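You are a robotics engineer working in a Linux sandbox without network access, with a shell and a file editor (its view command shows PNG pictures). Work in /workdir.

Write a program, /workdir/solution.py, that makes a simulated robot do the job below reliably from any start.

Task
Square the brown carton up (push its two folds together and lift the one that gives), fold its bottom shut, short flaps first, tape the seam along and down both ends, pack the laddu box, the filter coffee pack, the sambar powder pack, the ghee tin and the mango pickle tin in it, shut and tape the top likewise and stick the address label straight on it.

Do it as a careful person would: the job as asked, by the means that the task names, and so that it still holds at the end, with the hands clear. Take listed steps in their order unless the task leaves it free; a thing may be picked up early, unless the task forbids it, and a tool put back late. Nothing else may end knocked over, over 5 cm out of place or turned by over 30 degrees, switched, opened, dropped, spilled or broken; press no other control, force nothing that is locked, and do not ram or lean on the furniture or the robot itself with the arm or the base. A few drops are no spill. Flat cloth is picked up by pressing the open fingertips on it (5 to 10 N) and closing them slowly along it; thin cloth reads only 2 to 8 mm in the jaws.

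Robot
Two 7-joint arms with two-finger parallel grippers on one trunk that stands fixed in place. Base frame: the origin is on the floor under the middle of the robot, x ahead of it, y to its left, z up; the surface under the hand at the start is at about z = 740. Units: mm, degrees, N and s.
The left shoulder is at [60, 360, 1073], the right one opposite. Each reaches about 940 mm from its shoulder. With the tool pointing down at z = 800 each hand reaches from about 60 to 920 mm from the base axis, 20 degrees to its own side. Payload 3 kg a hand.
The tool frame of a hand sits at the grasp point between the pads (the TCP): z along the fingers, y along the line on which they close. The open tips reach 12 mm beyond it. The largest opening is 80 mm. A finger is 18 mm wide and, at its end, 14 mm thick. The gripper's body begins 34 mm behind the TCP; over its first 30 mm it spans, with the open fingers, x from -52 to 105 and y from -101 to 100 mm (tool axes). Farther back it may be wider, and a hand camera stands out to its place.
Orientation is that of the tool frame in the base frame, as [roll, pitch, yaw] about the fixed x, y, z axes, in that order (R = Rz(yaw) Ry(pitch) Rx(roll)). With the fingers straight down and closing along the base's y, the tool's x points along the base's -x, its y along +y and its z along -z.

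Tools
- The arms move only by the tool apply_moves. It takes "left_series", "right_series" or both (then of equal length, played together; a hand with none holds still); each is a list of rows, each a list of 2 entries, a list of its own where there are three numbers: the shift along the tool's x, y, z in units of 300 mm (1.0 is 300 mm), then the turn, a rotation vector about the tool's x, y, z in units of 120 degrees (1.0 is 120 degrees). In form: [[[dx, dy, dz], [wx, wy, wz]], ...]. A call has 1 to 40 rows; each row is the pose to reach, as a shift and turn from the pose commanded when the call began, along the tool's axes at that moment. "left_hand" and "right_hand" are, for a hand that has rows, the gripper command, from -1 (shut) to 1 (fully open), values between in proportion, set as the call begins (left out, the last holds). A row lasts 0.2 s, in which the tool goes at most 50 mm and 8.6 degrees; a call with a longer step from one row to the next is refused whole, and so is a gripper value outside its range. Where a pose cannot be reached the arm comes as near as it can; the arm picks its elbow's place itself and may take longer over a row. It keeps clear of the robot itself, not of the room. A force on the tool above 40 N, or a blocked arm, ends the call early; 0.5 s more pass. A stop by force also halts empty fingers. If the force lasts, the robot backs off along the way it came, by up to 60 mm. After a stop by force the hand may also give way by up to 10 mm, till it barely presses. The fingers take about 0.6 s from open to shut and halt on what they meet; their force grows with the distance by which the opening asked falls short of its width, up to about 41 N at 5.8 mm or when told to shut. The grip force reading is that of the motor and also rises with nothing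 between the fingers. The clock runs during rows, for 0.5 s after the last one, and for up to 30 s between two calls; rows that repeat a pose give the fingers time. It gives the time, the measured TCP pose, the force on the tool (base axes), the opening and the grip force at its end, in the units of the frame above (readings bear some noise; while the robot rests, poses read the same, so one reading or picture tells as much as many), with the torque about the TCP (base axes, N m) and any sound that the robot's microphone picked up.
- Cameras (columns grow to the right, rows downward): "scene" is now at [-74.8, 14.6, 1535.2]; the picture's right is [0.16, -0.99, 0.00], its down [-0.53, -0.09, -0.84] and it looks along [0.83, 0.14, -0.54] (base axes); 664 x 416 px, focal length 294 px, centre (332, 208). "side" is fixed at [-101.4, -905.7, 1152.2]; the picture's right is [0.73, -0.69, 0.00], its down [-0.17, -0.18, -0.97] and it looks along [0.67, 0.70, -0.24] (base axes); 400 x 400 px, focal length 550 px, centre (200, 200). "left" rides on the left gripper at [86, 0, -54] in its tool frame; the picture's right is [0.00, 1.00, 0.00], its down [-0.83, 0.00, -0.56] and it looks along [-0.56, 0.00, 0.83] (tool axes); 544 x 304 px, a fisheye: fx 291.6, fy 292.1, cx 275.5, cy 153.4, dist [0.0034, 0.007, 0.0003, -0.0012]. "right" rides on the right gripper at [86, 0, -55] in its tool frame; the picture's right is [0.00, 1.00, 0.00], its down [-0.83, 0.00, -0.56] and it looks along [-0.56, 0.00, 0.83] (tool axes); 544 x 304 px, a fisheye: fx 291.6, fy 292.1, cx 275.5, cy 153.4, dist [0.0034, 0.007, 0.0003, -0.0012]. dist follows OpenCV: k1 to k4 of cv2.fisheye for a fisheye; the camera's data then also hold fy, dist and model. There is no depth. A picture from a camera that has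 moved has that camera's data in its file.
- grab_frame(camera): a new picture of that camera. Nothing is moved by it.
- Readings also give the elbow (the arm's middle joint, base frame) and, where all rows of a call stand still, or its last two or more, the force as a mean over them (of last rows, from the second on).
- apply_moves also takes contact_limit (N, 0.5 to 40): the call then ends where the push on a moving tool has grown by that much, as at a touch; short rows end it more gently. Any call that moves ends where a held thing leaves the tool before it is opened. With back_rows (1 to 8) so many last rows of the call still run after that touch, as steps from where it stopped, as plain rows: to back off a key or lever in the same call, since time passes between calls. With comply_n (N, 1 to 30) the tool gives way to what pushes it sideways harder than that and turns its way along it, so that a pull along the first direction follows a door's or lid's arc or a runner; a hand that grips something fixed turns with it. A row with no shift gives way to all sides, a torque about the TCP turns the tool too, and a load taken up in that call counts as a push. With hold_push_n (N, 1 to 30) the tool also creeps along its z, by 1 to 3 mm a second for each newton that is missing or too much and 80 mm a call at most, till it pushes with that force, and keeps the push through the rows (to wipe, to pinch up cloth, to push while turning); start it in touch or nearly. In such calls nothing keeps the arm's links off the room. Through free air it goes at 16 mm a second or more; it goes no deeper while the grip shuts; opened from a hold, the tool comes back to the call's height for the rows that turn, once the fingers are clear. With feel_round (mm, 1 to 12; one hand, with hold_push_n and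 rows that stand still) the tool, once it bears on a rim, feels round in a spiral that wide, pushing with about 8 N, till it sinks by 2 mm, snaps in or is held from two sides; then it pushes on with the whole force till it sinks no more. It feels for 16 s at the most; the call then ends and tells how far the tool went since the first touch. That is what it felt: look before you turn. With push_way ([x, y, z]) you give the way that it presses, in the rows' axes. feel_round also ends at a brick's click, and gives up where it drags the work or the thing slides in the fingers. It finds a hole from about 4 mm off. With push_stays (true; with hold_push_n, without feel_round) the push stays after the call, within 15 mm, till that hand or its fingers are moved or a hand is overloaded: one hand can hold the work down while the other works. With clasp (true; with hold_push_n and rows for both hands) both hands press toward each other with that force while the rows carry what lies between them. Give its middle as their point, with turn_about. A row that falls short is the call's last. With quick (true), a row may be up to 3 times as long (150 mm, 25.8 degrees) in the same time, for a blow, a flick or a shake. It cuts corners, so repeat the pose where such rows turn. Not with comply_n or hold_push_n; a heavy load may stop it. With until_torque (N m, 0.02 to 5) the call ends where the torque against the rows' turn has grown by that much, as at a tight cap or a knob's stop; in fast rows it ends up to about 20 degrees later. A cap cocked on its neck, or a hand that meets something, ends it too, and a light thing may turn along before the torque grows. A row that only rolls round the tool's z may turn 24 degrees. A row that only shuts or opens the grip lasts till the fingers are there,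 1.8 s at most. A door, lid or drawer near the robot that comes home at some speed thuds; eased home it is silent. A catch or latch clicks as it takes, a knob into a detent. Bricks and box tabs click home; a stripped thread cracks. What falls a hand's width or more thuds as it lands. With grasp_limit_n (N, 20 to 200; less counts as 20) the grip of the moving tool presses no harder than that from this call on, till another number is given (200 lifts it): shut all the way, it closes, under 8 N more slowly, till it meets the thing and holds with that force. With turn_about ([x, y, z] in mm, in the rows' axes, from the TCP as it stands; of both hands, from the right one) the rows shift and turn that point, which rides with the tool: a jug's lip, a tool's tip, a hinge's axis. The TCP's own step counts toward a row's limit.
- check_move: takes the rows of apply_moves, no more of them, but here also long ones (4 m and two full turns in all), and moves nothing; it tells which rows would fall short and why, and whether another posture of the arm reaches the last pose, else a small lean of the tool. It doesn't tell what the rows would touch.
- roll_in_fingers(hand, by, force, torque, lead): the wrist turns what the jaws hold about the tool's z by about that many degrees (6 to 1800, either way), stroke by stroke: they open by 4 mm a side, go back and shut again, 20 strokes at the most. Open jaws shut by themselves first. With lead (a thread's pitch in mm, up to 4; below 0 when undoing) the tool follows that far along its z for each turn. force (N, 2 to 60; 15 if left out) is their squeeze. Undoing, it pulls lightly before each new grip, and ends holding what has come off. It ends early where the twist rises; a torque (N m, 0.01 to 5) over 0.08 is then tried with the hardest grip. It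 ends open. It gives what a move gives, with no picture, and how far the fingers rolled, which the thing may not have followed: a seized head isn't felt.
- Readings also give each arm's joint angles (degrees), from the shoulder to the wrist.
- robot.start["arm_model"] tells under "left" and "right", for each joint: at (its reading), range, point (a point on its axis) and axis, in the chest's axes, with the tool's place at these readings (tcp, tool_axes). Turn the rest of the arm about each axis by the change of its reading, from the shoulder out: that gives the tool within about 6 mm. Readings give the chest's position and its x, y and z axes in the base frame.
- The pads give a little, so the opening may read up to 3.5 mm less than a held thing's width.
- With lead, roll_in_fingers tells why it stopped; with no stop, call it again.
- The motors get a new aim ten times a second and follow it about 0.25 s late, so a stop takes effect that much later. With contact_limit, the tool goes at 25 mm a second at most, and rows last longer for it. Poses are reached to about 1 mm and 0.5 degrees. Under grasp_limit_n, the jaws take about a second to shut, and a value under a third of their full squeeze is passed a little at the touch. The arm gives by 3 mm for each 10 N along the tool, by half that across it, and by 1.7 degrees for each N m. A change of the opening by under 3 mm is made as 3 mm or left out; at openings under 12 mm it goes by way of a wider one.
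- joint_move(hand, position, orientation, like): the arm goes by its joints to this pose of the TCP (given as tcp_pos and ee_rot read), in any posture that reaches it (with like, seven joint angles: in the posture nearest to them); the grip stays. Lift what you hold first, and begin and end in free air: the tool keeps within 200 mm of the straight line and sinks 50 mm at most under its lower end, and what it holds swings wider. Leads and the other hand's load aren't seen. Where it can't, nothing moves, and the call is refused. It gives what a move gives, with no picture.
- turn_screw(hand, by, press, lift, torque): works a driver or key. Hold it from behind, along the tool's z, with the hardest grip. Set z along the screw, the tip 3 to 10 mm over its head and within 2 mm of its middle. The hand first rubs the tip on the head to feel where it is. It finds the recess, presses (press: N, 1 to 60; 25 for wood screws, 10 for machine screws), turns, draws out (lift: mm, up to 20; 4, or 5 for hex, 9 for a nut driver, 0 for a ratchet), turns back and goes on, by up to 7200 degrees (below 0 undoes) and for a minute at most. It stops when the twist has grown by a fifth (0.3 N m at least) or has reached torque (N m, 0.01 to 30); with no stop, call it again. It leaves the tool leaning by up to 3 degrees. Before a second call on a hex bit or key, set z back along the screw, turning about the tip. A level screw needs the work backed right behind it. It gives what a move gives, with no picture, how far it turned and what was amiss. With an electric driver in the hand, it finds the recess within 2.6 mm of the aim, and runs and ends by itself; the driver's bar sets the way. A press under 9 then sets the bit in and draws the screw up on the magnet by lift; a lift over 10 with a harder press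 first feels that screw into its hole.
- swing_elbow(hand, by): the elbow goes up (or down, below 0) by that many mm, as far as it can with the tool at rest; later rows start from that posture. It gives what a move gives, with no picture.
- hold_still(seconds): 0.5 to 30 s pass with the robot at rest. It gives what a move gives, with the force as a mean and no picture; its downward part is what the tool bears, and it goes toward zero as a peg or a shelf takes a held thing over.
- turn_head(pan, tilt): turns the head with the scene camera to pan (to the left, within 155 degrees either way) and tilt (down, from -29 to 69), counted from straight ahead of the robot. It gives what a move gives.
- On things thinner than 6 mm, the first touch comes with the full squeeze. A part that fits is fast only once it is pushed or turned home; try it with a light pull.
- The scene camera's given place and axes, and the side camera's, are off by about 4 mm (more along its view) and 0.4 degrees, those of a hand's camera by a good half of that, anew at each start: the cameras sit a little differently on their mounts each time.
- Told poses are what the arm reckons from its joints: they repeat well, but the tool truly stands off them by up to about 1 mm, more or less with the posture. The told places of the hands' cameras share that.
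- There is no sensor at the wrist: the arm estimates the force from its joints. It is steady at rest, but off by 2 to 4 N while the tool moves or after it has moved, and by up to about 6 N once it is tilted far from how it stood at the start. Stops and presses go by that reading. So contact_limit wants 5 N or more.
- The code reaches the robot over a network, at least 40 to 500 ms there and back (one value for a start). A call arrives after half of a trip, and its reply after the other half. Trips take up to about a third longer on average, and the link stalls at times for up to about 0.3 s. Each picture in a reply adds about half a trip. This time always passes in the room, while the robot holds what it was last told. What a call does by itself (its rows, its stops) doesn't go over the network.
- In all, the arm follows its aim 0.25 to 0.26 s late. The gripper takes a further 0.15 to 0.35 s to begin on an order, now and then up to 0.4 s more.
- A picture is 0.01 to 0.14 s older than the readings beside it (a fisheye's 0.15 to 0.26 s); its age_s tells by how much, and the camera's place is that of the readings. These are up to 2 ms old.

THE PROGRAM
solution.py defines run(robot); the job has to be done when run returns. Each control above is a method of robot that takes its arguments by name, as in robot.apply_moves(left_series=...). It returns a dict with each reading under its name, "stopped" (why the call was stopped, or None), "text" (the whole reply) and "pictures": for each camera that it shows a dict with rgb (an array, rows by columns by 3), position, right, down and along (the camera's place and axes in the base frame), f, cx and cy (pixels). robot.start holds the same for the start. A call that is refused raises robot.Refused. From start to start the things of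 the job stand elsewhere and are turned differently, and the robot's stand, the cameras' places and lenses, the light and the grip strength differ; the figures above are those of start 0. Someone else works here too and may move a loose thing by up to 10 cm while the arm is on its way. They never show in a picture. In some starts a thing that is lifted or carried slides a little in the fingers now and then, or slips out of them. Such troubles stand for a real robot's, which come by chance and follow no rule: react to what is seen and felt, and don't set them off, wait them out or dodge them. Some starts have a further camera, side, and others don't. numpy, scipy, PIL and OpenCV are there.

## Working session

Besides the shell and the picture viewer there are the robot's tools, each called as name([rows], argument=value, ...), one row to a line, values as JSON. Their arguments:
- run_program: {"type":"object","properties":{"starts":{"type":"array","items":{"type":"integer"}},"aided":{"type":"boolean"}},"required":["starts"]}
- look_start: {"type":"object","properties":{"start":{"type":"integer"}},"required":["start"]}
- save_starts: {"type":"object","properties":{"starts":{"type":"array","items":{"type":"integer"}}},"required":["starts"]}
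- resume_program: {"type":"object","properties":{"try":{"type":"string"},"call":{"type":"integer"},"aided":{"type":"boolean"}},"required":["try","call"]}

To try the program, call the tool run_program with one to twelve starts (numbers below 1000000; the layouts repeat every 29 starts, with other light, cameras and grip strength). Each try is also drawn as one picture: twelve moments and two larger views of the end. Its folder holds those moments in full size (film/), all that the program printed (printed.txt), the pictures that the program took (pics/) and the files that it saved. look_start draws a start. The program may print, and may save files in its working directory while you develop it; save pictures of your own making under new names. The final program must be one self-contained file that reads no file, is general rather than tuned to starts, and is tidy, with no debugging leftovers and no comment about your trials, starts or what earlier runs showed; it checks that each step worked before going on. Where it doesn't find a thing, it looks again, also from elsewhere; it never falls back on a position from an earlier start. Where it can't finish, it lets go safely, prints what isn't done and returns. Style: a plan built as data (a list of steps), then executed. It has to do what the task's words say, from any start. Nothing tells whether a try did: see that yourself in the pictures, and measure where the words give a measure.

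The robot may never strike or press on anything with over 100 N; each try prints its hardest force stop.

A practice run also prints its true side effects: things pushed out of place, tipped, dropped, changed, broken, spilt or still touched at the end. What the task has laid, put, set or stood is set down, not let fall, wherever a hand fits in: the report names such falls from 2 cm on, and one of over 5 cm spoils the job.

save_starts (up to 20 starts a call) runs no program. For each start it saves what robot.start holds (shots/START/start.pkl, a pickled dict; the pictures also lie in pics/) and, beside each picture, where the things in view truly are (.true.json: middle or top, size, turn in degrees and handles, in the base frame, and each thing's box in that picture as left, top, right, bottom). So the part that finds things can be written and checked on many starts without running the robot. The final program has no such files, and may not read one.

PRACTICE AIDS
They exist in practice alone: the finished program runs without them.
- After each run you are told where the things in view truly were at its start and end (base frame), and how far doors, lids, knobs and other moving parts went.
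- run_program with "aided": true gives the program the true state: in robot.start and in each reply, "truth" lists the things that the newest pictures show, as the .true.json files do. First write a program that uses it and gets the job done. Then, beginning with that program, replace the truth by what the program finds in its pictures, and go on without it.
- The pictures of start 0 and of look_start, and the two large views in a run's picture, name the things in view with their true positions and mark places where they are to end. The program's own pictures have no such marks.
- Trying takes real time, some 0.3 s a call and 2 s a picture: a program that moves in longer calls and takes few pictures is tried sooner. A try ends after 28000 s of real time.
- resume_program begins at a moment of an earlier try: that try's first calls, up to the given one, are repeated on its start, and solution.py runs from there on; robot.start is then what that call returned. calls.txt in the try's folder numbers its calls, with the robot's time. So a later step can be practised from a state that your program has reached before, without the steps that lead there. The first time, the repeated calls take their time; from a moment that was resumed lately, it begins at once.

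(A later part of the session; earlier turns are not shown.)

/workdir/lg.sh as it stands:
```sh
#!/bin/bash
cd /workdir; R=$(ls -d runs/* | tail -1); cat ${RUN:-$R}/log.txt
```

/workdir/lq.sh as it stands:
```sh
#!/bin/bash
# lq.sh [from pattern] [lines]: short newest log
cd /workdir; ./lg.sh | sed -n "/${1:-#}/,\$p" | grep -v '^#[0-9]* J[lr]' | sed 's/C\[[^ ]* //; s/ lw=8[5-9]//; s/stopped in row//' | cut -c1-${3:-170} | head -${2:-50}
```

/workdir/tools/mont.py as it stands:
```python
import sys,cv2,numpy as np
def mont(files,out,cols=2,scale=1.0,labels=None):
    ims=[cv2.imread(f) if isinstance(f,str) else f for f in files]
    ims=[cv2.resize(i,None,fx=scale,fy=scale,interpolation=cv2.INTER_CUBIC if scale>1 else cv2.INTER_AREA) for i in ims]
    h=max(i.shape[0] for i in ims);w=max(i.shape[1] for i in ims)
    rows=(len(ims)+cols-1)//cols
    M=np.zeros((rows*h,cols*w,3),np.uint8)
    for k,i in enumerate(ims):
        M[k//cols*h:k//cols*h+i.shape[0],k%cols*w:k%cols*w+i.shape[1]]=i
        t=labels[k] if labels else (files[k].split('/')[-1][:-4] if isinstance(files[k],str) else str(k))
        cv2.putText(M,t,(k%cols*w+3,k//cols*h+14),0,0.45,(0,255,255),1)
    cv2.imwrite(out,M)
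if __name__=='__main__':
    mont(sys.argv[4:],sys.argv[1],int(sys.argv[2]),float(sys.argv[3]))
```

resume_program(try="091_start100", call=158, aided=true)

```text
start 100: the program ran to its end; ended at 523 s after 77 calls; force stops 0; side effects: none; picture: runs/108_start100/film.png
truly, at the start (base frame, mm): brown carton middle [650.0, -264.0, 742.0], turned -65.0 degrees; laddu box middle [649.0, 27.0, 757.0], turned 18.0 degrees; brown carton inside top [610.0, -283.0, 818.0], turned -65.0 degrees; filter coffee pack middle [606.0, -88.0, 758.0], turned -13.0 degrees; sambar powder pack middle [790.0, 79.0, 755.0], turned -3.0 degrees; ghee tin middle [768.0, -72.0, 760.0], turned -116.0 degrees; mango pickle tin middle [887.0, -29.0, 760.0], turned -111.0 degrees; address label middle [914.0, -450.0, 815.0], turned -103.0 degrees; brown carton back bottom flap middle [634.0, -438.0, 751.0], turned to 0.0 degrees (shut 90.0, open 0.0); brown carton right bottom flap middle [653.0, -468.0, 744.0], turned to -0.0 degrees (shut 90.0, open 0.0); brown carton front bottom flap middle [570.0, -302.0, 742.0], turned to 0.0 degrees (shut 90.0, open 0.0); brown carton left bottom flap middle [558.0, -269.0, 748.0], turned to 0.0 degrees (shut 90.0, open 0.0); brown carton back wall middle [714.0, -399.0, 751.0], turned to 178.0 degrees (shut 90.0, open 0.0); brown carton left wall middle [635.0, -232.0, 748.0], turned to 2.0 degrees (shut 90.0, open 0.0); brown carton back top flap middle [795.0, -361.0, 751.0], turned to 0.0 degrees (shut 90.0, open 0.0); brown carton left top flap middle [712.0, -196.0, 748.0], turned to 0.0 degrees (shut 90.0, open 0.0)
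truly, at the end (base frame, mm): brown carton middle [585.0, -173.0, 866.0], turned -93.0 degrees; laddu box middle [652.0, 114.0, 757.0], turned -12.0 degrees; brown carton inside top [662.0, -177.0, 911.0], turned -93.0 degrees; filter coffee pack middle [605.0, 214.0, 758.0], turned -11.0 degrees; sambar powder pack middle [778.0, 254.0, 755.0], turned -11.0 degrees; ghee tin middle [784.0, 75.0, 760.0], turned -107.0 degrees; mango pickle tin middle [774.0, 170.0, 760.0], turned -96.0 degrees; address label middle [914.0, -450.0, 815.0], turned -103.0 degrees; brown carton right bottom flap middle [660.0, -254.0, 913.0], turned to 90.0 degrees (shut 90.0, open 0.0); brown carton front bottom flap middle [623.0, -175.0, 917.0], turned to 90.3 degrees (shut 90.0, open 0.0); brown carton right wall middle [656.0, -292.0, 866.0], turned to 87.4 degrees (shut 90.0, open 0.0); brown carton back bottom flap middle [700.0, -185.0, 917.0], turned to 90.3 degrees (shut 90.0, open 0.0); brown carton left bottom flap middle [664.0, -106.0, 913.0], turned to 90.0 degrees (shut 90.0, open 0.0); brown carton back wall middle [738.0, -187.0, 866.0], turned to 92.6 degrees (shut 90.0, open 0.0); brown carton left wall middle [668.0, -68.0, 866.0], turned to 87.4 degrees (shut 90.0, open 0.0); brown carton right top flap middle [656.0, -292.0, 782.0], turned to -0.0 degrees (shut 90.0, open 0.0)
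truly, parts that move: brown carton back bottom flap turns from 90 (shut) to 0 (open) degrees: 0 at the start, 0 to 90.3 on the way, 90.3 at the end; brown carton right bottom flap turns from 90 (shut) to 0 (open) degrees: -0 at the start, -0 to 142.7 on the way, 90 at the end; brown carton front bottom flap turns from 90 (shut) to 0 (open) degrees: 0 at the start, 0 to 90.3 on the way, 90.3 at the end; brown carton left bottom flap turns from 90 (shut) to 0 (open) degrees: 0 at the start, 0 to 133.3 on the way, 90 at the end; brown carton back wall turns from 90 (shut) to 0 (open) degrees: 178 at the start, 45 to 178 on the way, 92.6 at the end; brown carton left wall turns from 90 (shut) to 0 (open) degrees: 2 at the start, 2 to 135 on the way, 87.4 at the end; brown carton back top flap turns from 90 (shut) to 0 (open) degrees: 0 at the start, -0.2 to 0.4 on the way, -0.2 at the end; brown carton left top flap turns from 90 (shut) to 0 (open) degrees: 0 at the start, 0 to 0 on the way, 0 at the end
```

```bash
cd /workdir; ./lq.sh '=== fold the bottom' 24 150; ./lg.sh | tail -5 | cut -c1-120; d=$(ls -d runs/* | tail -1); python3 tools/mont.py /tmp/m.png 2 1 $(ls $d/*right.png | sed -n 2p)
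```

```text
=== fold the bottom shut @158 t=310 real=224
#159 L[621,-52,1181] R[620,-310,1181] |  
   see UPTURNED_OPEN [659,-181] -4.3  m0.78 s1.00 err[1.2 2.5] -0.3 
#162 L[672,0,938] w79.9 R[645,-362,938] w79.9 |  
#163 L[669,-65,910] e[1,1,3]/0 F[2,2,4] R[651,-298,911] e[1,-2,4]/1 F[1,-6,7] | lbf=83 rbf=80 
#164 L[669,-61,872] e[1,-1,3]/0 F[2,-3,3] R[651,-301,871] F[2,1,5] | lbf=133 rbf=143 
#165 L[670,-49,928] R[649,-313,927] | lbf=69 rbf=74 
#166 L[669,-47,1026] R[640,-434,1026] | lbf=69 rbf=74 
#167 L[618,-177,978] | lbf=69 rbf=74 
#168 L[618,-178,928] |  
#169 R[644,-380,1048] |  
   half [   1.4    6.6 -176.5] -0.5738877235359938 0.839168 0.3402473075388911
#171 R[725,-334,975] w70.3 |  
#172 R[728,-284,975] |  
#173 R[728,-284,976] w3.3 g19 |  
#174 R[667,-279,939] F[2,0,7] | bbf=70 ftf=4 
#175 L[744,-84,985] | bbf=70 lbf=88 
#176 L[744,-84,948] e[0,0,4]/1 F[4,0,7] | bbf=70 lbf=88 
#177 (lF[4,0,7]) R[667,-279,940] F[2,-2,8] w8.5 | bbf=70 lbf=88 
#178 R[664,-309,939] | bbf=73 lbf=88 
#179 L[744,-84,934] F[4,0,6] R[704,-317,977] | bbf=88 
#180 R[571,-322,976] w70.3 |  
#181 R[575,-272,976] |  
#182 R[575,-273,976] w3.0 g19 | 
#233 L[600,129,1150] R[600,-340,1150] | C[585,-173,866]-3 lw=87 
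   tape [36 44 41 43 42 44 49 49 51 51 55 54 50 50 44 41 37 35 33 34 36 35 36 37 37 37 37]
   tape [62 66 71 74 70 75 75]
   tape [106 101  99 100  99  99 100]
=== turn the carton upright @233 t=522 real=465
```

View /tmp/m.png

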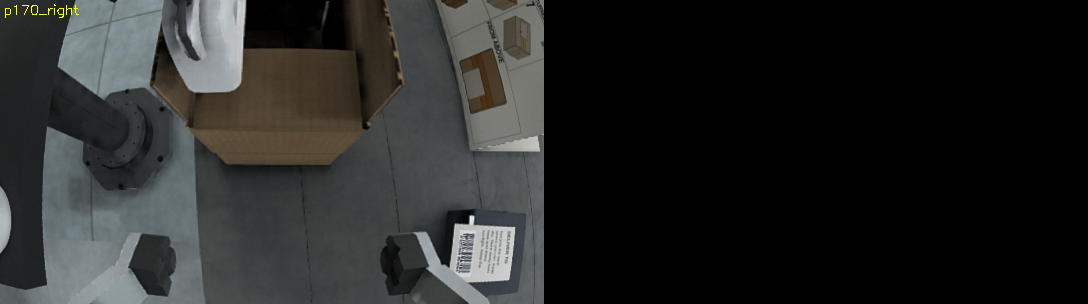

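```bash
cd /workdir; ls; wc -l src/*.py; cat src/a_geometry.py src/b_vision.py
```

```text
__pycache__
dev
dr.sh
drops.sh
lg.sh
lq.sh
mk.sh
pics
res.sh
runs
shots
show.sh
solution.py
src
start0
tools
v
  115 src/a_geometry.py
  191 src/b_vision.py
  101 src/c_things.py
  126 src/d_body.py
   88 src/e_looking.py
  137 src/f_carton.py
  181 src/g_flaps.py
  273 src/h_tape.py
  175 src/i_goods.py
   90 src/j_label.py
   87 src/z_plan.py
 1564 total
"""Square a flat carton up, tape its bottom, pack it, tape its top and label it.

Lengths are in mm, angles in degrees. PLAN, near the end, lists the steps.
"""
from contextlib import suppress
from typing import NamedTuple

import cv2
import numpy as np
from scipy.optimize import minimize
from scipy.spatial.transform import Rotation

# ------------------------------------------------------------------ geometry

X, Y, Z = np.eye(3)
HANDS = ("left", "right")
TABLE = 740.0


class Trouble(Exception):
    """A step did not do what it should."""


class Lost(Trouble):
    """A thing is not where it was last seen."""

    def __init__(self, name, shape):
        super().__init__(f"the {name} is not to be seen at its place")
        self.sought = {name: [shape]}


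def vec(*values):
    return np.array(values, float)


def unit(v):
    return np.asarray(v, float) / np.linalg.norm(v)


def sin(degrees):
    return np.sin(np.radians(degrees))


def cos(degrees):
    return np.cos(np.radians(degrees))


def wrap(degrees, period=360):
    return (degrees + period / 2) % period - period / 2


def rot(axis, degrees):
    return Rotation.from_rotvec(unit(axis) * np.radians(degrees)).as_matrix()


def axes(z, x):
    """The orientation with this z axis and about this x axis."""
    z = unit(z)
    x = unit(x - np.dot(x, z) * z)
    return np.column_stack([x, np.cross(z, x), z])


def turn_between(a, b):
    """The rotation vector, in degrees and in the axes of a, that leads from a to b."""
    return np.degrees(Rotation.from_matrix(a.T @ b).as_rotvec())


class Pose(NamedTuple):
    p: np.ndarray
    R: np.ndarray

    def __matmul__(self, other):
        return Pose(self.at(other.p), self.R @ other.R)

    def at(self, points):
        return self.p + np.asarray(points, float) @ self.R.T

    def local(self, points):
        return (np.asarray(points, float) - self.p) @ self.R

    def inverse(self):
        return Pose(-self.p @ self.R, self.R.T)

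    def moved(self, x=0, y=0, z=0):
        return Pose(self.p + vec(x, y, z), self.R)

    def level(self, z):
        return Pose(vec(self.p[0], self.p[1], z), self.R)

    def towards(self, other, share):
        turn = np.radians(turn_between(self.R, other.R)) * share
        return Pose(self.p + (other.p - self.p) * share, self.R @ Rotation.from_rotvec(turn).as_matrix())

    def gap(self, other):
        return np.linalg.norm(self.p - other.p), np.linalg.norm(turn_between(self.R, other.R))

    @property
    def yaw(self):
        return np.degrees(np.arctan2(self.R[1, 0], self.R[0, 0]))


def spot(x, y, yaw=0, z=TABLE):
    """An upright frame, by default on the table."""
    return Pose(vec(x, y, z), rot(Z, yaw))


def block(xs, ys, zs):
    return np.array([(x, y, z) for x in xs for y in ys for z in zs], float)


def drum(x, y, radius, zs):
    return np.array([(x + radius * cos(a), y + radius * sin(a), z) for a in range(0, 360, 15) for z in zs])


DOWN = axes(-Z, -X)

# -------------------------------------------------------------------- vision


def ramp(value, low, high):
    return np.clip((value - low) / (high - low), 0, 1)


class Colour(NamedTuple):
    """A range of hues with a least saturation; with white, very bright grey counts too."""
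    hues: tuple
    saturation: float
    white: float = 0.0

    def share(self, hsv):
        hue, saturation, value = cv2.split(hsv)
        low, high = self.hues
        inside = (high - low) / 2 - np.abs(wrap(hue - (low + high) / 2))
        tinted = ramp(inside, -4, 4) * ramp(saturation / self.saturation, 0.5, 1.5) * ramp(value, 0.12, 0.25)
        return np.maximum(tinted, self.white * ramp(value, 1.4, 2.0) * ramp(saturation, 0.4, 0.25))


CARD = Colour((25, 38), 0.2)
RED = Colour((-9, 9), 0.15)
ROLL = Colour((-9, 36), 0.2)
PAPER = Colour((0, -20), 1.0, white=1.0)


class Picture:
    """A camera's picture, scaled so that the table is grey with a brightness of 1."""

    def __init__(self, data, hidden=(), grey=None):
        self.eye = np.array(data["position"], float)
        self.axes = np.array([data["right"], data["down"], data["along"]], float)
        self.focal = vec(data["f"], data.get("fy", data["f"]))
        self.middle = vec(data["cx"], data["cy"])
        self.dist = data["dist"] if data.get("model") == "fisheye" else None
        rgb = np.asarray(data["rgb"], np.float32)
        self.clear = np.ones(rgb.shape[:2], np.uint8)
        for solid in hidden:
            if ((solid - self.eye) @ self.axes[2]).min() > 0:
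                cv2.fillConvexPoly(self.clear, cv2.convexHull(self.project(solid).astype(np.int32)), 0)
        self.grey = self.table_colour(rgb) if grey is None else grey
        self.rgb = rgb / self.grey

    def project(self, points):
        local = (points - self.eye) @ self.axes.T
        radius = np.hypot(local[..., 0], local[..., 1]) + 1e-9
        angle = np.arctan2(radius, local[..., 2])
        if self.dist is None:
            stretch = np.tan(np.minimum(angle, 1.5))
        else:
            stretch = angle * np.polyval([*self.dist[::-1], 1], angle ** 2)
        return self.middle + self.focal * local[..., :2] * (stretch / radius)[..., None]

    def sample(self, points, image=None):
        """The colours at a grid of points, and which of the points are in view."""
        pixels = self.project(points).astype(np.float32)
        colours = cv2.remap(self.rgb if image is None else image, pixels, None, cv2.INTER_LINEAR)
        return colours, cv2.remap(self.clear.astype(np.float32), pixels, None, cv2.INTER_LINEAR) > 0.99

    def table_colour(self, rgb):
        colours, seen = self.sample(block(range(580, 1000, 6), range(-600, 300, 6), [TABLE])[None], rgb)
        logs = np.log(colours[seen] + 1)
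        tints = logs - logs.mean(1, keepdims=True)
        alike = np.ones(len(logs), bool)
        for width in (0.2, 0.1, 0.06):
            alike = np.linalg.norm(tints - np.median(tints[alike], 0), axis=1) < width
        return np.exp(np.median(tints[alike], 0) + np.median(logs[alike])).astype(np.float32)


class Overhead:
    """A picture cast on a level plane: a square map about a centre, step mm to the pixel."""

    def __init__(self, picture, centre, reach, step):
        self.eye, self.step = picture.eye, step
        self.corner = centre - vec(reach, reach, 0)
        ticks = np.arange(0, 2 * reach, step)
        self.points = self.corner + np.dstack([*np.meshgrid(ticks, ticks), np.zeros((len(ticks),) * 2)])
        rgb, self.seen = picture.sample(self.points)
        self.hsv = cv2.cvtColor(rgb, cv2.COLOR_RGB2HSV)

    def outline(self, solids):
        """The mask of the pixels that these convex solids cover."""
        mask = np.zeros(self.seen.shape, np.uint8)
        for solid in solids:
            rays = solid - self.eye
            cast = self.eye + rays * ((self.corner[2] - self.eye[2]) / np.minimum(rays[:, 2:], -20))
            pixels = np.round((cast - self.corner)[:, :2] / self.step * 16).astype(np.int32)
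            cv2.fillConvexPoly(mask, cv2.convexHull(pixels), 1, shift=4)
        return mask


class Shape(NamedTuple):
    """How a thing looks: parts(*joints) lists its convex solids, each with its colour."""
    parts: object
    reach: float
    height: float
    least_match: float
    joints: tuple = ()
    symmetry: float = 180


class Sighting(NamedTuple):
    frame: Pose
    joints: tuple
    match: float
    seen: float
    pictures: list


def climb(score, start, steps):
    """Maximise score, starting anew with ever smaller steps."""
    best = np.array(start, float)
    for size in (1, -0.4, 0.15):
        simplex = np.vstack([np.zeros(len(best)), np.eye(len(best)) * size])
        options = {"initial_simplex": simplex, "xatol": abs(size) / 12, "fatol": np.inf}
        best = best + steps * minimize(lambda shift: -score(best + steps * shift), simplex[0],
                                       method="Nelder-Mead", options=options).x
    return best


def fit(pictures, shape, guess, margin=40, step=1.0):
    """Slide, turn and bend the shape from a guess until its outline best covers its colours."""
    centre = guess.at(vec(0, 0, shape.height))
    maps = [Overhead(picture, centre, shape.reach + margin, step) for picture in pictures]
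    colours = {colour for colour, _ in shape.parts(*shape.joints)}
    print_size = np.ones((2 * round(2 / step) + 1,) * 2)
    evidence = [(view, colour, (2 * cv2.morphologyEx(colour.share(view.hsv), cv2.MORPH_CLOSE, print_size) - 1) * view.seen)
                for view in maps for colour in colours]

    def masks(values):
        frame, parts = spot(*values[:3], guess.p[2]), shape.parts(*values[3:])
        for view, colour, votes in evidence:
            yield view, votes, view.outline([frame.at(solid) for own, solid in parts if own == colour])

    def score(values):
        return sum(float(votes[mask > 0].sum()) for _, votes, mask in masks(values))

    stride = 8 * step
    values = climb(score, [*guess.p[:2], guess.yaw, *shape.joints],
                   vec(stride, stride, min(8, 60 * stride / shape.reach), *[12] * len(shape.joints)))
    inner, outer, seen = [], [], []
    blur, band = (np.ones((2 * round(width / step) + 1,) * 2, np.uint8) for width in (4, 11))
    for view, votes, mask in masks(values):
        inner.append(votes[(mask > 0) & view.seen])
        outer.append(votes[(cv2.dilate(mask, band) > cv2.dilate(mask, blur)) & view.seen])
        seen.append(len(inner[-1]) / max(1, mask.sum()))
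    inner, outer = np.concatenate(inner), np.concatenate(outer)
    match = (inner.mean() - outer.mean()) / 2 if len(inner) and len(outer) else 0.0
    seen = np.reshape(seen, (len(maps), -1)).min(1).max()
    return Sighting(spot(*values[:3], guess.p[2]), tuple(values[3:]), match, seen, pictures)


def patches(picture, shape):
    """Frames on the table under the patches of the shape's first colour, the largest first."""
    colour, solid = shape.parts(*shape.joints)[0]
    one_way = shape.symmetry == 360
    view = Overhead(picture, vec(780, -150, TABLE + shape.height), 680, 2.0)
    on_table = view.seen & (np.abs(view.points[..., 0] - 770) < 260)
    share = (colour if colour == PAPER else colour._replace(white=0)).share(view.hsv)
    mask = cv2.morphologyEx(((share > 0.5) & on_table).astype(np.uint8), cv2.MORPH_CLOSE, np.ones((3, 3)))
    mask = cv2.morphologyEx(mask, cv2.MORPH_OPEN, np.ones((4, 4)))
    contours = cv2.findContours(mask, cv2.RETR_EXTERNAL, cv2.CHAIN_APPROX_SIMPLE)[0]
    found = []
    for contour in sorted(contours, key=cv2.contourArea, reverse=True):
        middle, _, yaw = cv2.minAreaRect(contour)
        if 0.04 < cv2.contourArea(contour) * (view.step / shape.reach) ** 2 < 5:
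            found.append([spot(*(view.corner[:2] + vec(*middle) * view.step), yaw + turn)
                          @ spot(-solid[:, 0].mean() * one_way, 0, 0, 0) for turn in range(0, 180 + 180 * one_way, 90)])
    return sum(found[:4], [])


def recognise(pictures, shape, guess=None):
    """The sighting of the shape near the guess, or else anywhere on the table; None if there is none."""
    fine = float(np.clip(shape.reach / 200, 0.5, 1))

    def best_of(seeds):
        rough = [fit(pictures, shape, seed, 110, 3 * fine) for seed in seeds]
        if rough:
            best = max(rough, key=lambda found: found.match * min(1, found.seen / 0.8))
            found = fit(pictures, shape._replace(joints=best.joints), best.frame, 30, fine)
            if found.match > shape.least_match and found.seen > 0.5:
                return found._replace(frame=spot(*found.frame.p[:2], wrap(found.frame.yaw, shape.symmetry),
                                                 found.frame.p[2]))
        return None

    if guess is not None and (found := best_of([guess])):
        if np.linalg.norm(found.frame.p - guess.p) < 30 and abs(wrap(found.frame.yaw - guess.yaw, shape.symmetry)) < 20:
            return found
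    return best_of([guess] * (guess is not None) + [seed for picture in pictures for seed in patches(picture, shape)])
```

```bash
cd /workdir; cat src/c_things.py src/d_body.py
```

```text
# -------------------------------------------------------------------- things
# A carton's frame has x across it, away from the robot, and y along its seam.

HALF_WIDTH, HALF_LENGTH, FLAP = 77, 112, 75
UPRIGHT_RIM, UPTURNED_RIM = 103.0, 176.5
FEEDER_HEIGHT = 75


class Good(NamedTuple):
    """A thing to pack, its place in the carton, and how the hand leans and slants to get it there."""
    name: str
    size: tuple
    colour: Colour
    place: tuple
    lean: float
    slant: float
    lift: float

    @property
    def round(self):
        return self.size[0] == self.size[1]

    @property
    def shape(self):
        length, width, height = self.size
        solid = (drum(0, 0, width / 2, (0, height)) if self.round
                 else block((-length / 2, length / 2), (-width / 2, width / 2), (0, height)))
        return Shape(lambda: [(self.colour, solid)], length / 2 + 20, height, 0.6, symmetry=15 if self.round else 180)


GOODS = (
    Good("laddu box", (110, 55, 35), Colour((-32, -7), 0.15, 0.8), (6, -43, 0), 20, 20, 6),
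    Good("filter coffee pack", (90, 50, 36), Colour((115, 170), 0.09, 0.8), (6, 38, 0), 20, -16, 8),
    Good("sambar powder pack", (85, 50, 30), Colour((7, 26), 0.2, 0.8), (6, 38, 36), 17, -12, 2),
    Good("ghee tin", (54, 54, 40), Colour((35, 58), 0.2, 1.0), (-24, -43, 35), 5, 8, 2),
    Good("mango pickle tin", (54, 54, 40), Colour((-8, 9), 0.15, 1.0), (34, -43, 35), 25, 10, 4),
)


def flat_parts():
    return [(CARD, block((-125.5, 125.5), (-185, 185), (0, 9)))]


def tube_parts(skew):
    """The squared carton on its side, its top skew mm to the left of its bottom."""
    return [(CARD, np.vstack([block((-125.5, 125.5), (-113, 113), (0,)),
                              block((-125.5, 125.5), (skew - 113, skew + 113), (156,))]))]


def carton_parts(rim, near=None, far=None, right=None, left=None):
    """The standing carton, shut or with its upper flaps leaning outward by these angles."""
    if near is None:
        return [(CARD, block((-79, 79), (-114, 114), (0, rim + 2)))]
    solids = [block((-79, 79), (-114, 114), (0, rim))] * (rim == UPRIGHT_RIM)
    for side, long, short in ((-1, near, right), (1, far, left)):
        solids += [vec(side * HALF_WIDTH, 0, 0) + block((-2, 2), (-112, 112), (0, rim)),
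                   vec(0, side * HALF_LENGTH, 0) + block((-77, 77), (-2, 2), (0, rim - 4)),
                   vec(side * HALF_WIDTH, 0, rim) + block((-2, 2), (-110, 110), (0, FLAP)) @ rot(Y, side * long).T,
                   vec(0, side * HALF_LENGTH, rim - 4) + block((-73, 73), (-2, 2), (0, FLAP)) @ rot(X, -side * short).T]
    return [(CARD, solid) for solid in solids]


def gun_parts():
    """The tape gun on its side: handle, roll and hub, about the place where it is gripped."""
    return [(RED, block((-117.5, 12), (-12, 12), (12, 46))),
            (ROLL, drum(71, 26, 55.5, (5.5, 52.5))),
            (RED, drum(71, 26, 36, (52,)))]


def flipped_gun_parts():
    """The tape gun on its other side: its grey plate hides all but the handle and a segment of the roll."""
    roll = drum(69, -26, 55.5, (50,))
    return [(RED, block((-117.5, -9), (-12, 12), (10, 34))), (ROLL, roll[roll[:, 1] < -39])]


def gun_on_edge(pitch):
    """The tape gun standing on its roll, its nose pitch degrees below level."""
    turn = rot(Y, pitch) @ rot(X, -90)
    stance = Pose(vec(71, 0, 55.5) - turn @ vec(71, 26, 29), turn)
    parts = gun_parts()[:2] + [(ROLL, np.vstack([drum(178, -33, 13, (5, 53)), drum(71, 26, 13, (5, 53))]))]
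    return Shape(lambda: [(colour, stance.at(solid)) for colour, solid in parts], 150, 40, 0.5, symmetry=360)


def label_shape(height):
    return Shape(lambda: [(PAPER, block((-57, 57), (-38, 38), (height,)))], 70, height, 0.4)


FLAT = Shape(flat_parts, 230, 9, 0.68)
TUBE = Shape(tube_parts, 200, 156, 0.7, joints=(0,))
UPTURNED_OPEN = Shape(lambda: carton_parts(UPTURNED_RIM, 0, 0, 0, 0), 220, UPTURNED_RIM + FLAP, 0.55)
UPTURNED_HALF_SHUT = Shape(lambda: carton_parts(UPTURNED_RIM, 0, 0, -90, -90), 220, UPTURNED_RIM, 0.5)
UPTURNED_SHUT = Shape(lambda: carton_parts(UPTURNED_RIM), 200, UPTURNED_RIM, 0.6)
UPRIGHT_OPEN = Shape(lambda: carton_parts(UPRIGHT_RIM, 0, 0, 0, 0), 200, UPRIGHT_RIM + FLAP, 0.55)
UPRIGHT_SPREAD = Shape(lambda *flaps: carton_parts(UPRIGHT_RIM, *flaps), 220, UPRIGHT_RIM + 40, 0.45, (50,) * 4)
UPRIGHT_SHUT = Shape(lambda: carton_parts(UPRIGHT_RIM), 180, UPRIGHT_RIM, 0.6)
TAPE_GUN = Shape(gun_parts, 150, 40, 0.76, symmetry=360)
FLIPPED_GUN = Shape(flipped_gun_parts, 150, 40, 0.6, symmetry=360)
GUN_ON_BUTT, GUN_ON_NOSE = gun_on_edge(-21.3), gun_on_edge(41)
LABEL = label_shape(FEEDER_HEIGHT)
STUCK_LABEL = label_shape(UPRIGHT_RIM + 2)

# --------------------------------------------------------------------- robot

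HOME = {"left": Pose(vec(600, 130, 1150), DOWN), "right": Pose(vec(600, -340, 1150), DOWN)}
ASIDE = Pose(vec(600, 480, 1150), DOWN)
HOME_JOINTS = {"left": [20, 4, 3, 101, 0, 74, 23], "right": [2, -4, 0, 111, 0, 72, 2]}
SHOULDER = {"left": vec(60, 360), "right": vec(60, -360)}
CAMERA_PLACE = vec(86, 0, -54.5)
HAND_SOLIDS = [block((-33, 33), (-106, 106), (-30, -110)), block((-56, 104), (-22, 22), (-30, -90)),
               drum(0, 0, 52, (-100, -200))]


class Body:
    """The robot, moved along poses that are given in the base frame."""

    def __init__(self, robot):
        self.robot = robot
        self.reply = robot.start
        self.aim = {hand: self.pose(hand) for hand in HANDS}
        self.grey = {}

    def pose(self, hand):
        turn = Rotation.from_euler("xyz", self.reply[hand + "_ee_rot"], degrees=True)
        return Pose(vec(*self.reply[hand + "_tcp_pos"]), turn.as_matrix())

    def force(self, hand):
        return vec(*self.reply[hand + "_force"])

    def width(self, hand):
        return self.reply[hand + "_grip_width"]

    def heard(self, sound):
        return any(line.startswith("heard") and sound in line for line in self.reply["text"].splitlines())

    def move(self, left=None, right=None, jaws=None, mm=40, deg=8, hold=0, **options):
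        """Take each hand through its pose or list of poses, by at most mm and deg a row.

        jaws is the opening of the hands that move, or one for each by name.
        Tells whether a contact_limit was met; any other stop is trouble.
        """
        ways = {hand: [self.aim[hand]] + (way if isinstance(way, list) else [way])
                for hand, way in zip(HANDS, (left, right)) if way is not None}
        legs = max(len(way) for way in ways.values())
        ways = {hand: way + way[-1:] * (legs - len(way)) for hand, way in ways.items()}
        rows = []
        for leg in range(1, legs):
            gaps = np.array([way[leg - 1].gap(way[leg]) for way in ways.values()])
            count = max(1, int(np.ceil((gaps / (mm, deg)).max() - 1e-6)))
            rows += [{hand: way[leg - 1].towards(way[leg], (i + 1) / count) for hand, way in ways.items()}
                     for i in range(count)]
        rows += rows[-1:] * hold
        if jaws is not None:
            openings = jaws if isinstance(jaws, dict) else dict.fromkeys(ways, jaws)
            options.update({hand + "_hand": float(opening) / 40 - 1 for hand, opening in openings.items()})
        for first in range(0, len(rows), 40):
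            if self.play(rows[first:first + 40], options):
                return True
        return False

    def play(self, rows, options):
        series = {}
        for hand in rows[0]:
            origin = self.aim[hand]
            series[hand + "_series"] = [[(origin.local(row[hand].p) / 300).tolist(),
                                         (turn_between(origin.R, row[hand].R) / 120).tolist()] for row in rows]
        self.reply = self.robot.apply_moves(**series, **options)
        self.aim.update(rows[-1])
        stopped = self.reply["stopped"]
        short = [hand for hand in rows[0] if max(np.divide(self.aim[hand].gap(self.pose(hand)), (25, 12))) > 1]
        if stopped or short:
            self.aim = {hand: self.pose(hand) for hand in HANDS}
        if stopped and "contact_limit" not in options:
            raise Trouble(f"the arm stopped: {stopped}")
        if short and not stopped:
            raise Trouble(f"the {short[0]} hand fell short of its pose")
        return bool(stopped)

    def move_both(self, frame, pairs, **options):
        """Take both hands through pairs of poses that are given in a frame."""
        return self.move(*([frame @ pair[i] for pair in pairs] for i in (0, 1)), **options)

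    def grip(self, hand, opening, hold=3, **options):
        self.move(**{hand: self.aim[hand]}, jaws=opening, hold=hold, **options)

    def take_stock(self, hand):
        """With the hand in free air: a stop or a hard push may have shifted the pose that the robot counts from."""
        if max(np.divide(self.aim[hand].gap(self.pose(hand)), (3, 1.2))) > 1:
            self.aim[hand] = self.pose(hand)

    def go_home(self, *hands):
        """Bring raised hands to their rest and their usual posture, first the one that reaches farther across."""
        for hand in sorted(hands or HANDS, key=lambda hand: (self.aim[hand].p - HOME[hand].p)[1] / SHOULDER[hand][1]):
            euler = Rotation.from_matrix(HOME[hand].R).as_euler("xyz", degrees=True)
            self.reply = self.robot.joint_move(hand=hand, position=HOME[hand].p.tolist(),
                                               orientation=euler.tolist(), like=HOME_JOINTS[hand])
            self.aim[hand] = HOME[hand]
            if self.reply["stopped"]:
                self.aim[hand] = self.pose(hand)
                raise Trouble(f"the arm stopped: {self.reply['stopped']}")

    def picture(self, camera, hidden=()):
        """A new picture in which both hands and these solids are masked out."""
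        data = self.robot.grab_frame(camera=camera)["pictures"][camera]
        hidden = list(hidden)
        for hand in HANDS:
            half = self.width(hand) / 2
            finger = np.vstack([block((-13, 13), (half - 3, half + 18), (-9, 15)),
                                block((-15, 15), (half + 3, half + 32), (-34,))])
            solids = [finger, finger * (1, -1, 1)] + HAND_SOLIDS * (hand != camera)
            hidden += [self.pose(hand).at(solid) for solid in solids]
        picture = Picture(data, hidden, self.grey.get(camera))
        self.grey[camera] = picture.grey
        return picture


def reach_of(hand, frame):
    """How far a place is from a hand's shoulder, and in which direction."""
    offset = frame.p[:2] - SHOULDER[hand]
    return np.linalg.norm(offset), np.degrees(np.arctan2(offset[1], offset[0]))


def viewing(target, distance, heading=0, slant=24, bank=0):
    """The pose from which a hand's camera sees the target, slant degrees off the vertical."""
    turn = rot(Z, heading) @ rot(X, bank) @ rot(Y, 30 - slant)
    eye = target + turn @ vec(-sin(30), 0, cos(30)) * distance
    return Pose(eye - turn @ DOWN @ CAMERA_PLACE, turn @ DOWN)
```

```bash
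cd /workdir; cat src/e_looking.py src/f_carton.py
```

```text
# ------------------------------------------------------------------- looking

FLAT_SPOT = spot(672, -160, -10)
BOTTOM_SPOT = spot(658, -182, -4)
WORK_SPOT = spot(660, -190, -14)
TOP_SPOT = spot(668, -135, -2)
LOOKOUTS = (HOME, {hand: pose.moved(-70, -130, 30) for hand, pose in HOME.items()},
            {hand: pose.moved(70, 110, 0) for hand, pose in HOME.items()})


class Held(NamedTuple):
    """A thing in a hand, its width in the jaws, and the hand's pose that puts it back."""
    name: str
    width: float
    origin: Pose


class Job:
    """The robot, where each thing was last seen, what each hand holds, what has slipped out and what is taped."""

    def __init__(self, robot):
        self.body = Body(robot)
        self.places = {}
        self.holding = {}
        self.dropped = {}
        self.taped = set()

    def pictures(self, cameras, sought):
        """New pictures in which to look for things. The gun's hub looks like a tin, so it is masked out."""
        gun = self.places.get("tape gun")
        hidden = [] if gun is None or "tape gun" in sought else [gun.at(solid) for _, solid in gun_parts()]
        return [self.body.picture(camera, hidden) for camera in cameras]


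def search_table(job, sought):
    """Find things from above, going on to further lookouts while one is missing.

    sought lists for each name the shapes that the thing may show; tells the one that each does show.
    """
    body, shown = job.body, {}
    body.go_home()
    for lookout in LOOKOUTS:
        body.move(**lookout, jaws=80)
        pictures = job.pictures(HANDS + ("scene",) * (lookout is LOOKOUTS[-1]), sought)
        for name in sought.keys() - shown.keys():
            sightings = [(found, shape) for picture in pictures for shape in sought[name]
                         if (found := recognise([picture], shape))]
            if sightings:
                found, shown[name] = max(sightings, key=lambda pair: pair[0].match * pair[0].seen)
                job.places[name] = found.frame
        if len(shown) == len(sought):
            return shown
    raise Trouble("cannot find the " + " or the ".join(sought.keys() - shown.keys()))


def sight(job, name, shape, views):
    """Look at a thing from views(its frame), a pose for each hand by name, following it if it has moved."""
    body = job.body
    for _ in range(4):
        expected = job.places[name]
        poses = views(expected)
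        body.move(**poses)
        for hand in poses:
            body.take_stock(hand)
        found = recognise(job.pictures(poses, [name]), shape, expected)
        if found is None:
            break
        job.places[name] = found.frame
        if np.linalg.norm(found.frame.p - expected.p) < 30:
            return found
    raise Lost(name, shape)


def sight_carton(job, shape, hands=HANDS):
    def views(frame):
        top = frame.at(vec(0, 0, shape.height))
        distance = {FLAT: 380, TUBE: 330}.get(shape, 290)
        bank = 20 * (len(hands) - 1)
        return {hand: viewing(top + 60 * side * Y, distance, 0, 24, -bank * side)
                for hand, side in zip(HANDS, (1, -1)) if hand in hands}

    return sight(job, "carton", shape, views)


def survey(job):
    search_table(job, {"tape gun": [TAPE_GUN]})
    search_table(job, {"carton": [FLAT], "address label": [LABEL], **{good.name: [good.shape] for good in GOODS}})

# ------------------------------------------------ squaring and turning over


def slide_flat_carton(job):
    """Press on the flat carton and slide it to where both hands reach its folds well."""
    body = job.body

    def press(frame, *heights, **options):
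        body.move(**{hand: [frame @ pose.moved(z=z) for z in heights] for hand, pose in pressing.items()}, **options)

    for _ in range(4):
        frame = sight_carton(job, FLAT).frame
        distance, angle = frame.gap(FLAT_SPOT)
        if distance < 10 and angle < 3:
            return
        pressing = {"left": Pose(vec(-35, 155, 19), axes(-Z, Y)), "right": Pose(vec(-35, -120, 19), axes(-Z, -Y))}
        if reach_of("left", frame @ pressing["left"])[0] > 785:
            pressing = {"right": pressing["right"].moved(y=120)}
            body.move(left=ASIDE)
        press(frame, 130, 14, jaws=50)
        press(frame, 0, mm=2.5)
        press(FLAT_SPOT, 0, mm=8, deg=2)
        press(FLAT_SPOT, 150)
        job.places["carton"] = FLAT_SPOT
    raise Trouble("the flat carton does not slide into place")


def at_folds(opening, squeeze, swing=None):
    """Fingertips at the flat carton's two folds as its lower crease opens and its long wall swings up."""
    diagonal = np.hypot(220 + 150 * cos(opening), 150 * sin(opening))
    if swing is None:
        level = np.degrees(np.arcsin(150 * sin(opening) / diagonal))
        swing = level + (opening - level) * max(0, 1 - opening / 40)
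    other = opening - swing
    drift = np.clip((opening - 20) / 70, 0, 1)
    crease = vec(-21 * drift, -35 - 110 * drift, 14)
    tips = (crease + vec(0, 220 * cos(swing) - squeeze, 220 * sin(swing)),
            crease + vec(0, squeeze - 150 * cos(other), 150 * sin(other)))
    tilts = np.clip(other - 36, 0, 50), np.clip(swing - 30, 0, 50) * (opening > 50)
    turns = [rot(X, -side * tilt) @ axes(-Z, side * Y) for side, tilt in zip((1, -1), tilts)]
    return [Pose(tip + 9 * turn[:, 0], turn) for tip, turn in zip(tips, turns)]


def raised(pair, height):
    return [pose.moved(z=height) for pose in pair]


def square_up(job):
    """Push the folds together, lift the left one, and bend the creases past square so that they stay."""
    body = job.body
    slide_flat_carton(job)
    frame = job.places["carton"]
    apart = at_folds(0, -12)
    body.move_both(frame, [raised(apart, 130), raised(apart, 25)], jaws=50)
    body.move_both(frame, [apart, at_folds(0, 14)], mm=5)
    body.move_both(frame, [at_folds(*step) for step in ((4, 14), (8, 12), (12, 9), (16, 6), (22, 3))], mm=4)
    body.move_both(frame, [at_folds(opening, -1) for opening in range(30, 91, 10)], mm=10)

    def bend(*steps, **options):
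        body.move_both(frame, [at_folds(opening, -2, swing) for opening, swing in steps], deg=4, **options)

    bend((100, 39), (110, 43), (120, 45), mm=8)
    bend((128, 46), (136, 47), (136, 46), mm=4, contact_limit=15)
    bend((133, 40), (127, 30), (118, 22), (112, 17), mm=8)
    left, right = at_folds(112, -2, 17)
    body.move(left=frame @ left.moved(y=30), mm=3)
    body.move_both(frame, [(left.moved(0, 60, 30), right.moved(0, -40, 20))], mm=10)
    body.move_both(frame, [(left.moved(0, 60, 130), right.moved(0, -40, 160))])
    job.places["carton"] = frame @ spot(-21, -35, 0, 0)
    skew, = sight_carton(job, TUBE).joints
    if abs(skew) > 65:
        raise Trouble("the carton has not stayed square")


def at_end_wall(side, tilt, roll, squeeze):
    """Fingertips at an end wall, the hand tilt degrees below level and rolled about its own axis."""
    reach = HALF_LENGTH + 2 + 12 * cos(tilt) + 9 * sin(tilt) - squeeze
    return Pose(side * reach * Y, rot(X, side * tilt) @ rot(Y, roll) @ axes(-side * Y, -Z))


def shove(job, distance, height=65):
    """Push the carton along its seam, to the left or, below 0, to the right."""
    body, frame, side = job.body, job.places["carton"], -1 if distance > 0 else 1
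    pushing = at_end_wall(side, 45, 0, 0).moved(z=height)
    hand, other = HANDS[::side]
    body.move(**{hand: [frame @ pushing.moved(0, 45 * side, 150), frame @ pushing.moved(y=25 * side)],
                 other: HOME[other].moved(y=-120 * side)}, jaws=60)
    body.move(**{hand: frame @ pushing.moved(y=distance)}, mm=8)
    body.move(**{hand: [frame @ pushing.moved(y=distance + 25 * side), frame @ pushing.moved(0, distance + 45 * side, 200)]})
    job.places["carton"] = frame @ spot(0, distance, 0, 0)


def turn_over(job, hold, landing, angle, tilt, opening, left_ahead=0):
    """Clasp the carton at the frame hold, roll it by the angle, and set it down with that frame at landing.

    With the left hand rolled 90 degrees ahead, its fingers lie one above the other and keep a tube square.
    """
    body, squeeze = job.body, 10

    def carry(*steps, **options):
        body.move(*[[frame @ at_end_wall(side, slope, roll + left_ahead * (side > 0), push)
                     for frame, slope, roll, push in steps] for side in (1, -1)], **options)

    carry((hold.moved(z=190), 50, 0, -50), (hold.moved(z=70), tilt, 0, -25), (hold, tilt, 0, -14), jaws=opening, mm=25)
    carry((hold, tilt, 0, squeeze), mm=4)
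    aloft = landing.level(TABLE + 208)
    carry((hold.moved(z=25), tilt, 0, squeeze), (aloft, tilt, 0, squeeze), mm=10, deg=3)
    carry(*[(aloft, tilt, roll, squeeze) for roll in range(45, angle + 1, 45)], mm=15)
    carry((landing.moved(z=10), tilt, angle, squeeze), mm=12)
    carry((landing.moved(z=-1), tilt, angle, squeeze), mm=2)
    carry((landing, tilt, angle, -15), mm=5)
    carry((landing.moved(z=50), 15, angle, -45), (landing.level(1100), 50, angle - 90, -90))
    body.go_home()


def stand_bottom_up(job):
    found = sight_carton(job, TUBE)
    aside = WORK_SPOT.p[1] - 22 - found.frame.p[1] - found.joints[0] / 2
    if abs(aside) > 22:
        shove(job, aside)
        found = sight_carton(job, TUBE)
    skew, = found.joints
    height = np.sqrt(150 ** 2 - skew ** 2) - 23
    hold = found.frame @ spot(-21, 0.8 * skew, 0, height)
    turn_over(job, hold, BOTTOM_SPOT @ spot(height - 79, 0, 0, 125.5 + 21), 90, 2, {"left": 26, "right": 42}, left_ahead=90)
    job.places["carton"] = BOTTOM_SPOT
    try:
        sight_carton(job, UPTURNED_OPEN)
    except Lost:
        raise Trouble("the carton does not stand bottom up") from None


def turn_upright(job):
    hold = sight_carton(job, UPTURNED_SHUT).frame @ spot(0, 0, 0, UPTURNED_RIM + 2 - 75)
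    turn_over(job, hold, WORK_SPOT @ spot(0, 0, 0, 75), 180, 7, 40)
    job.places["carton"] = WORK_SPOT
```

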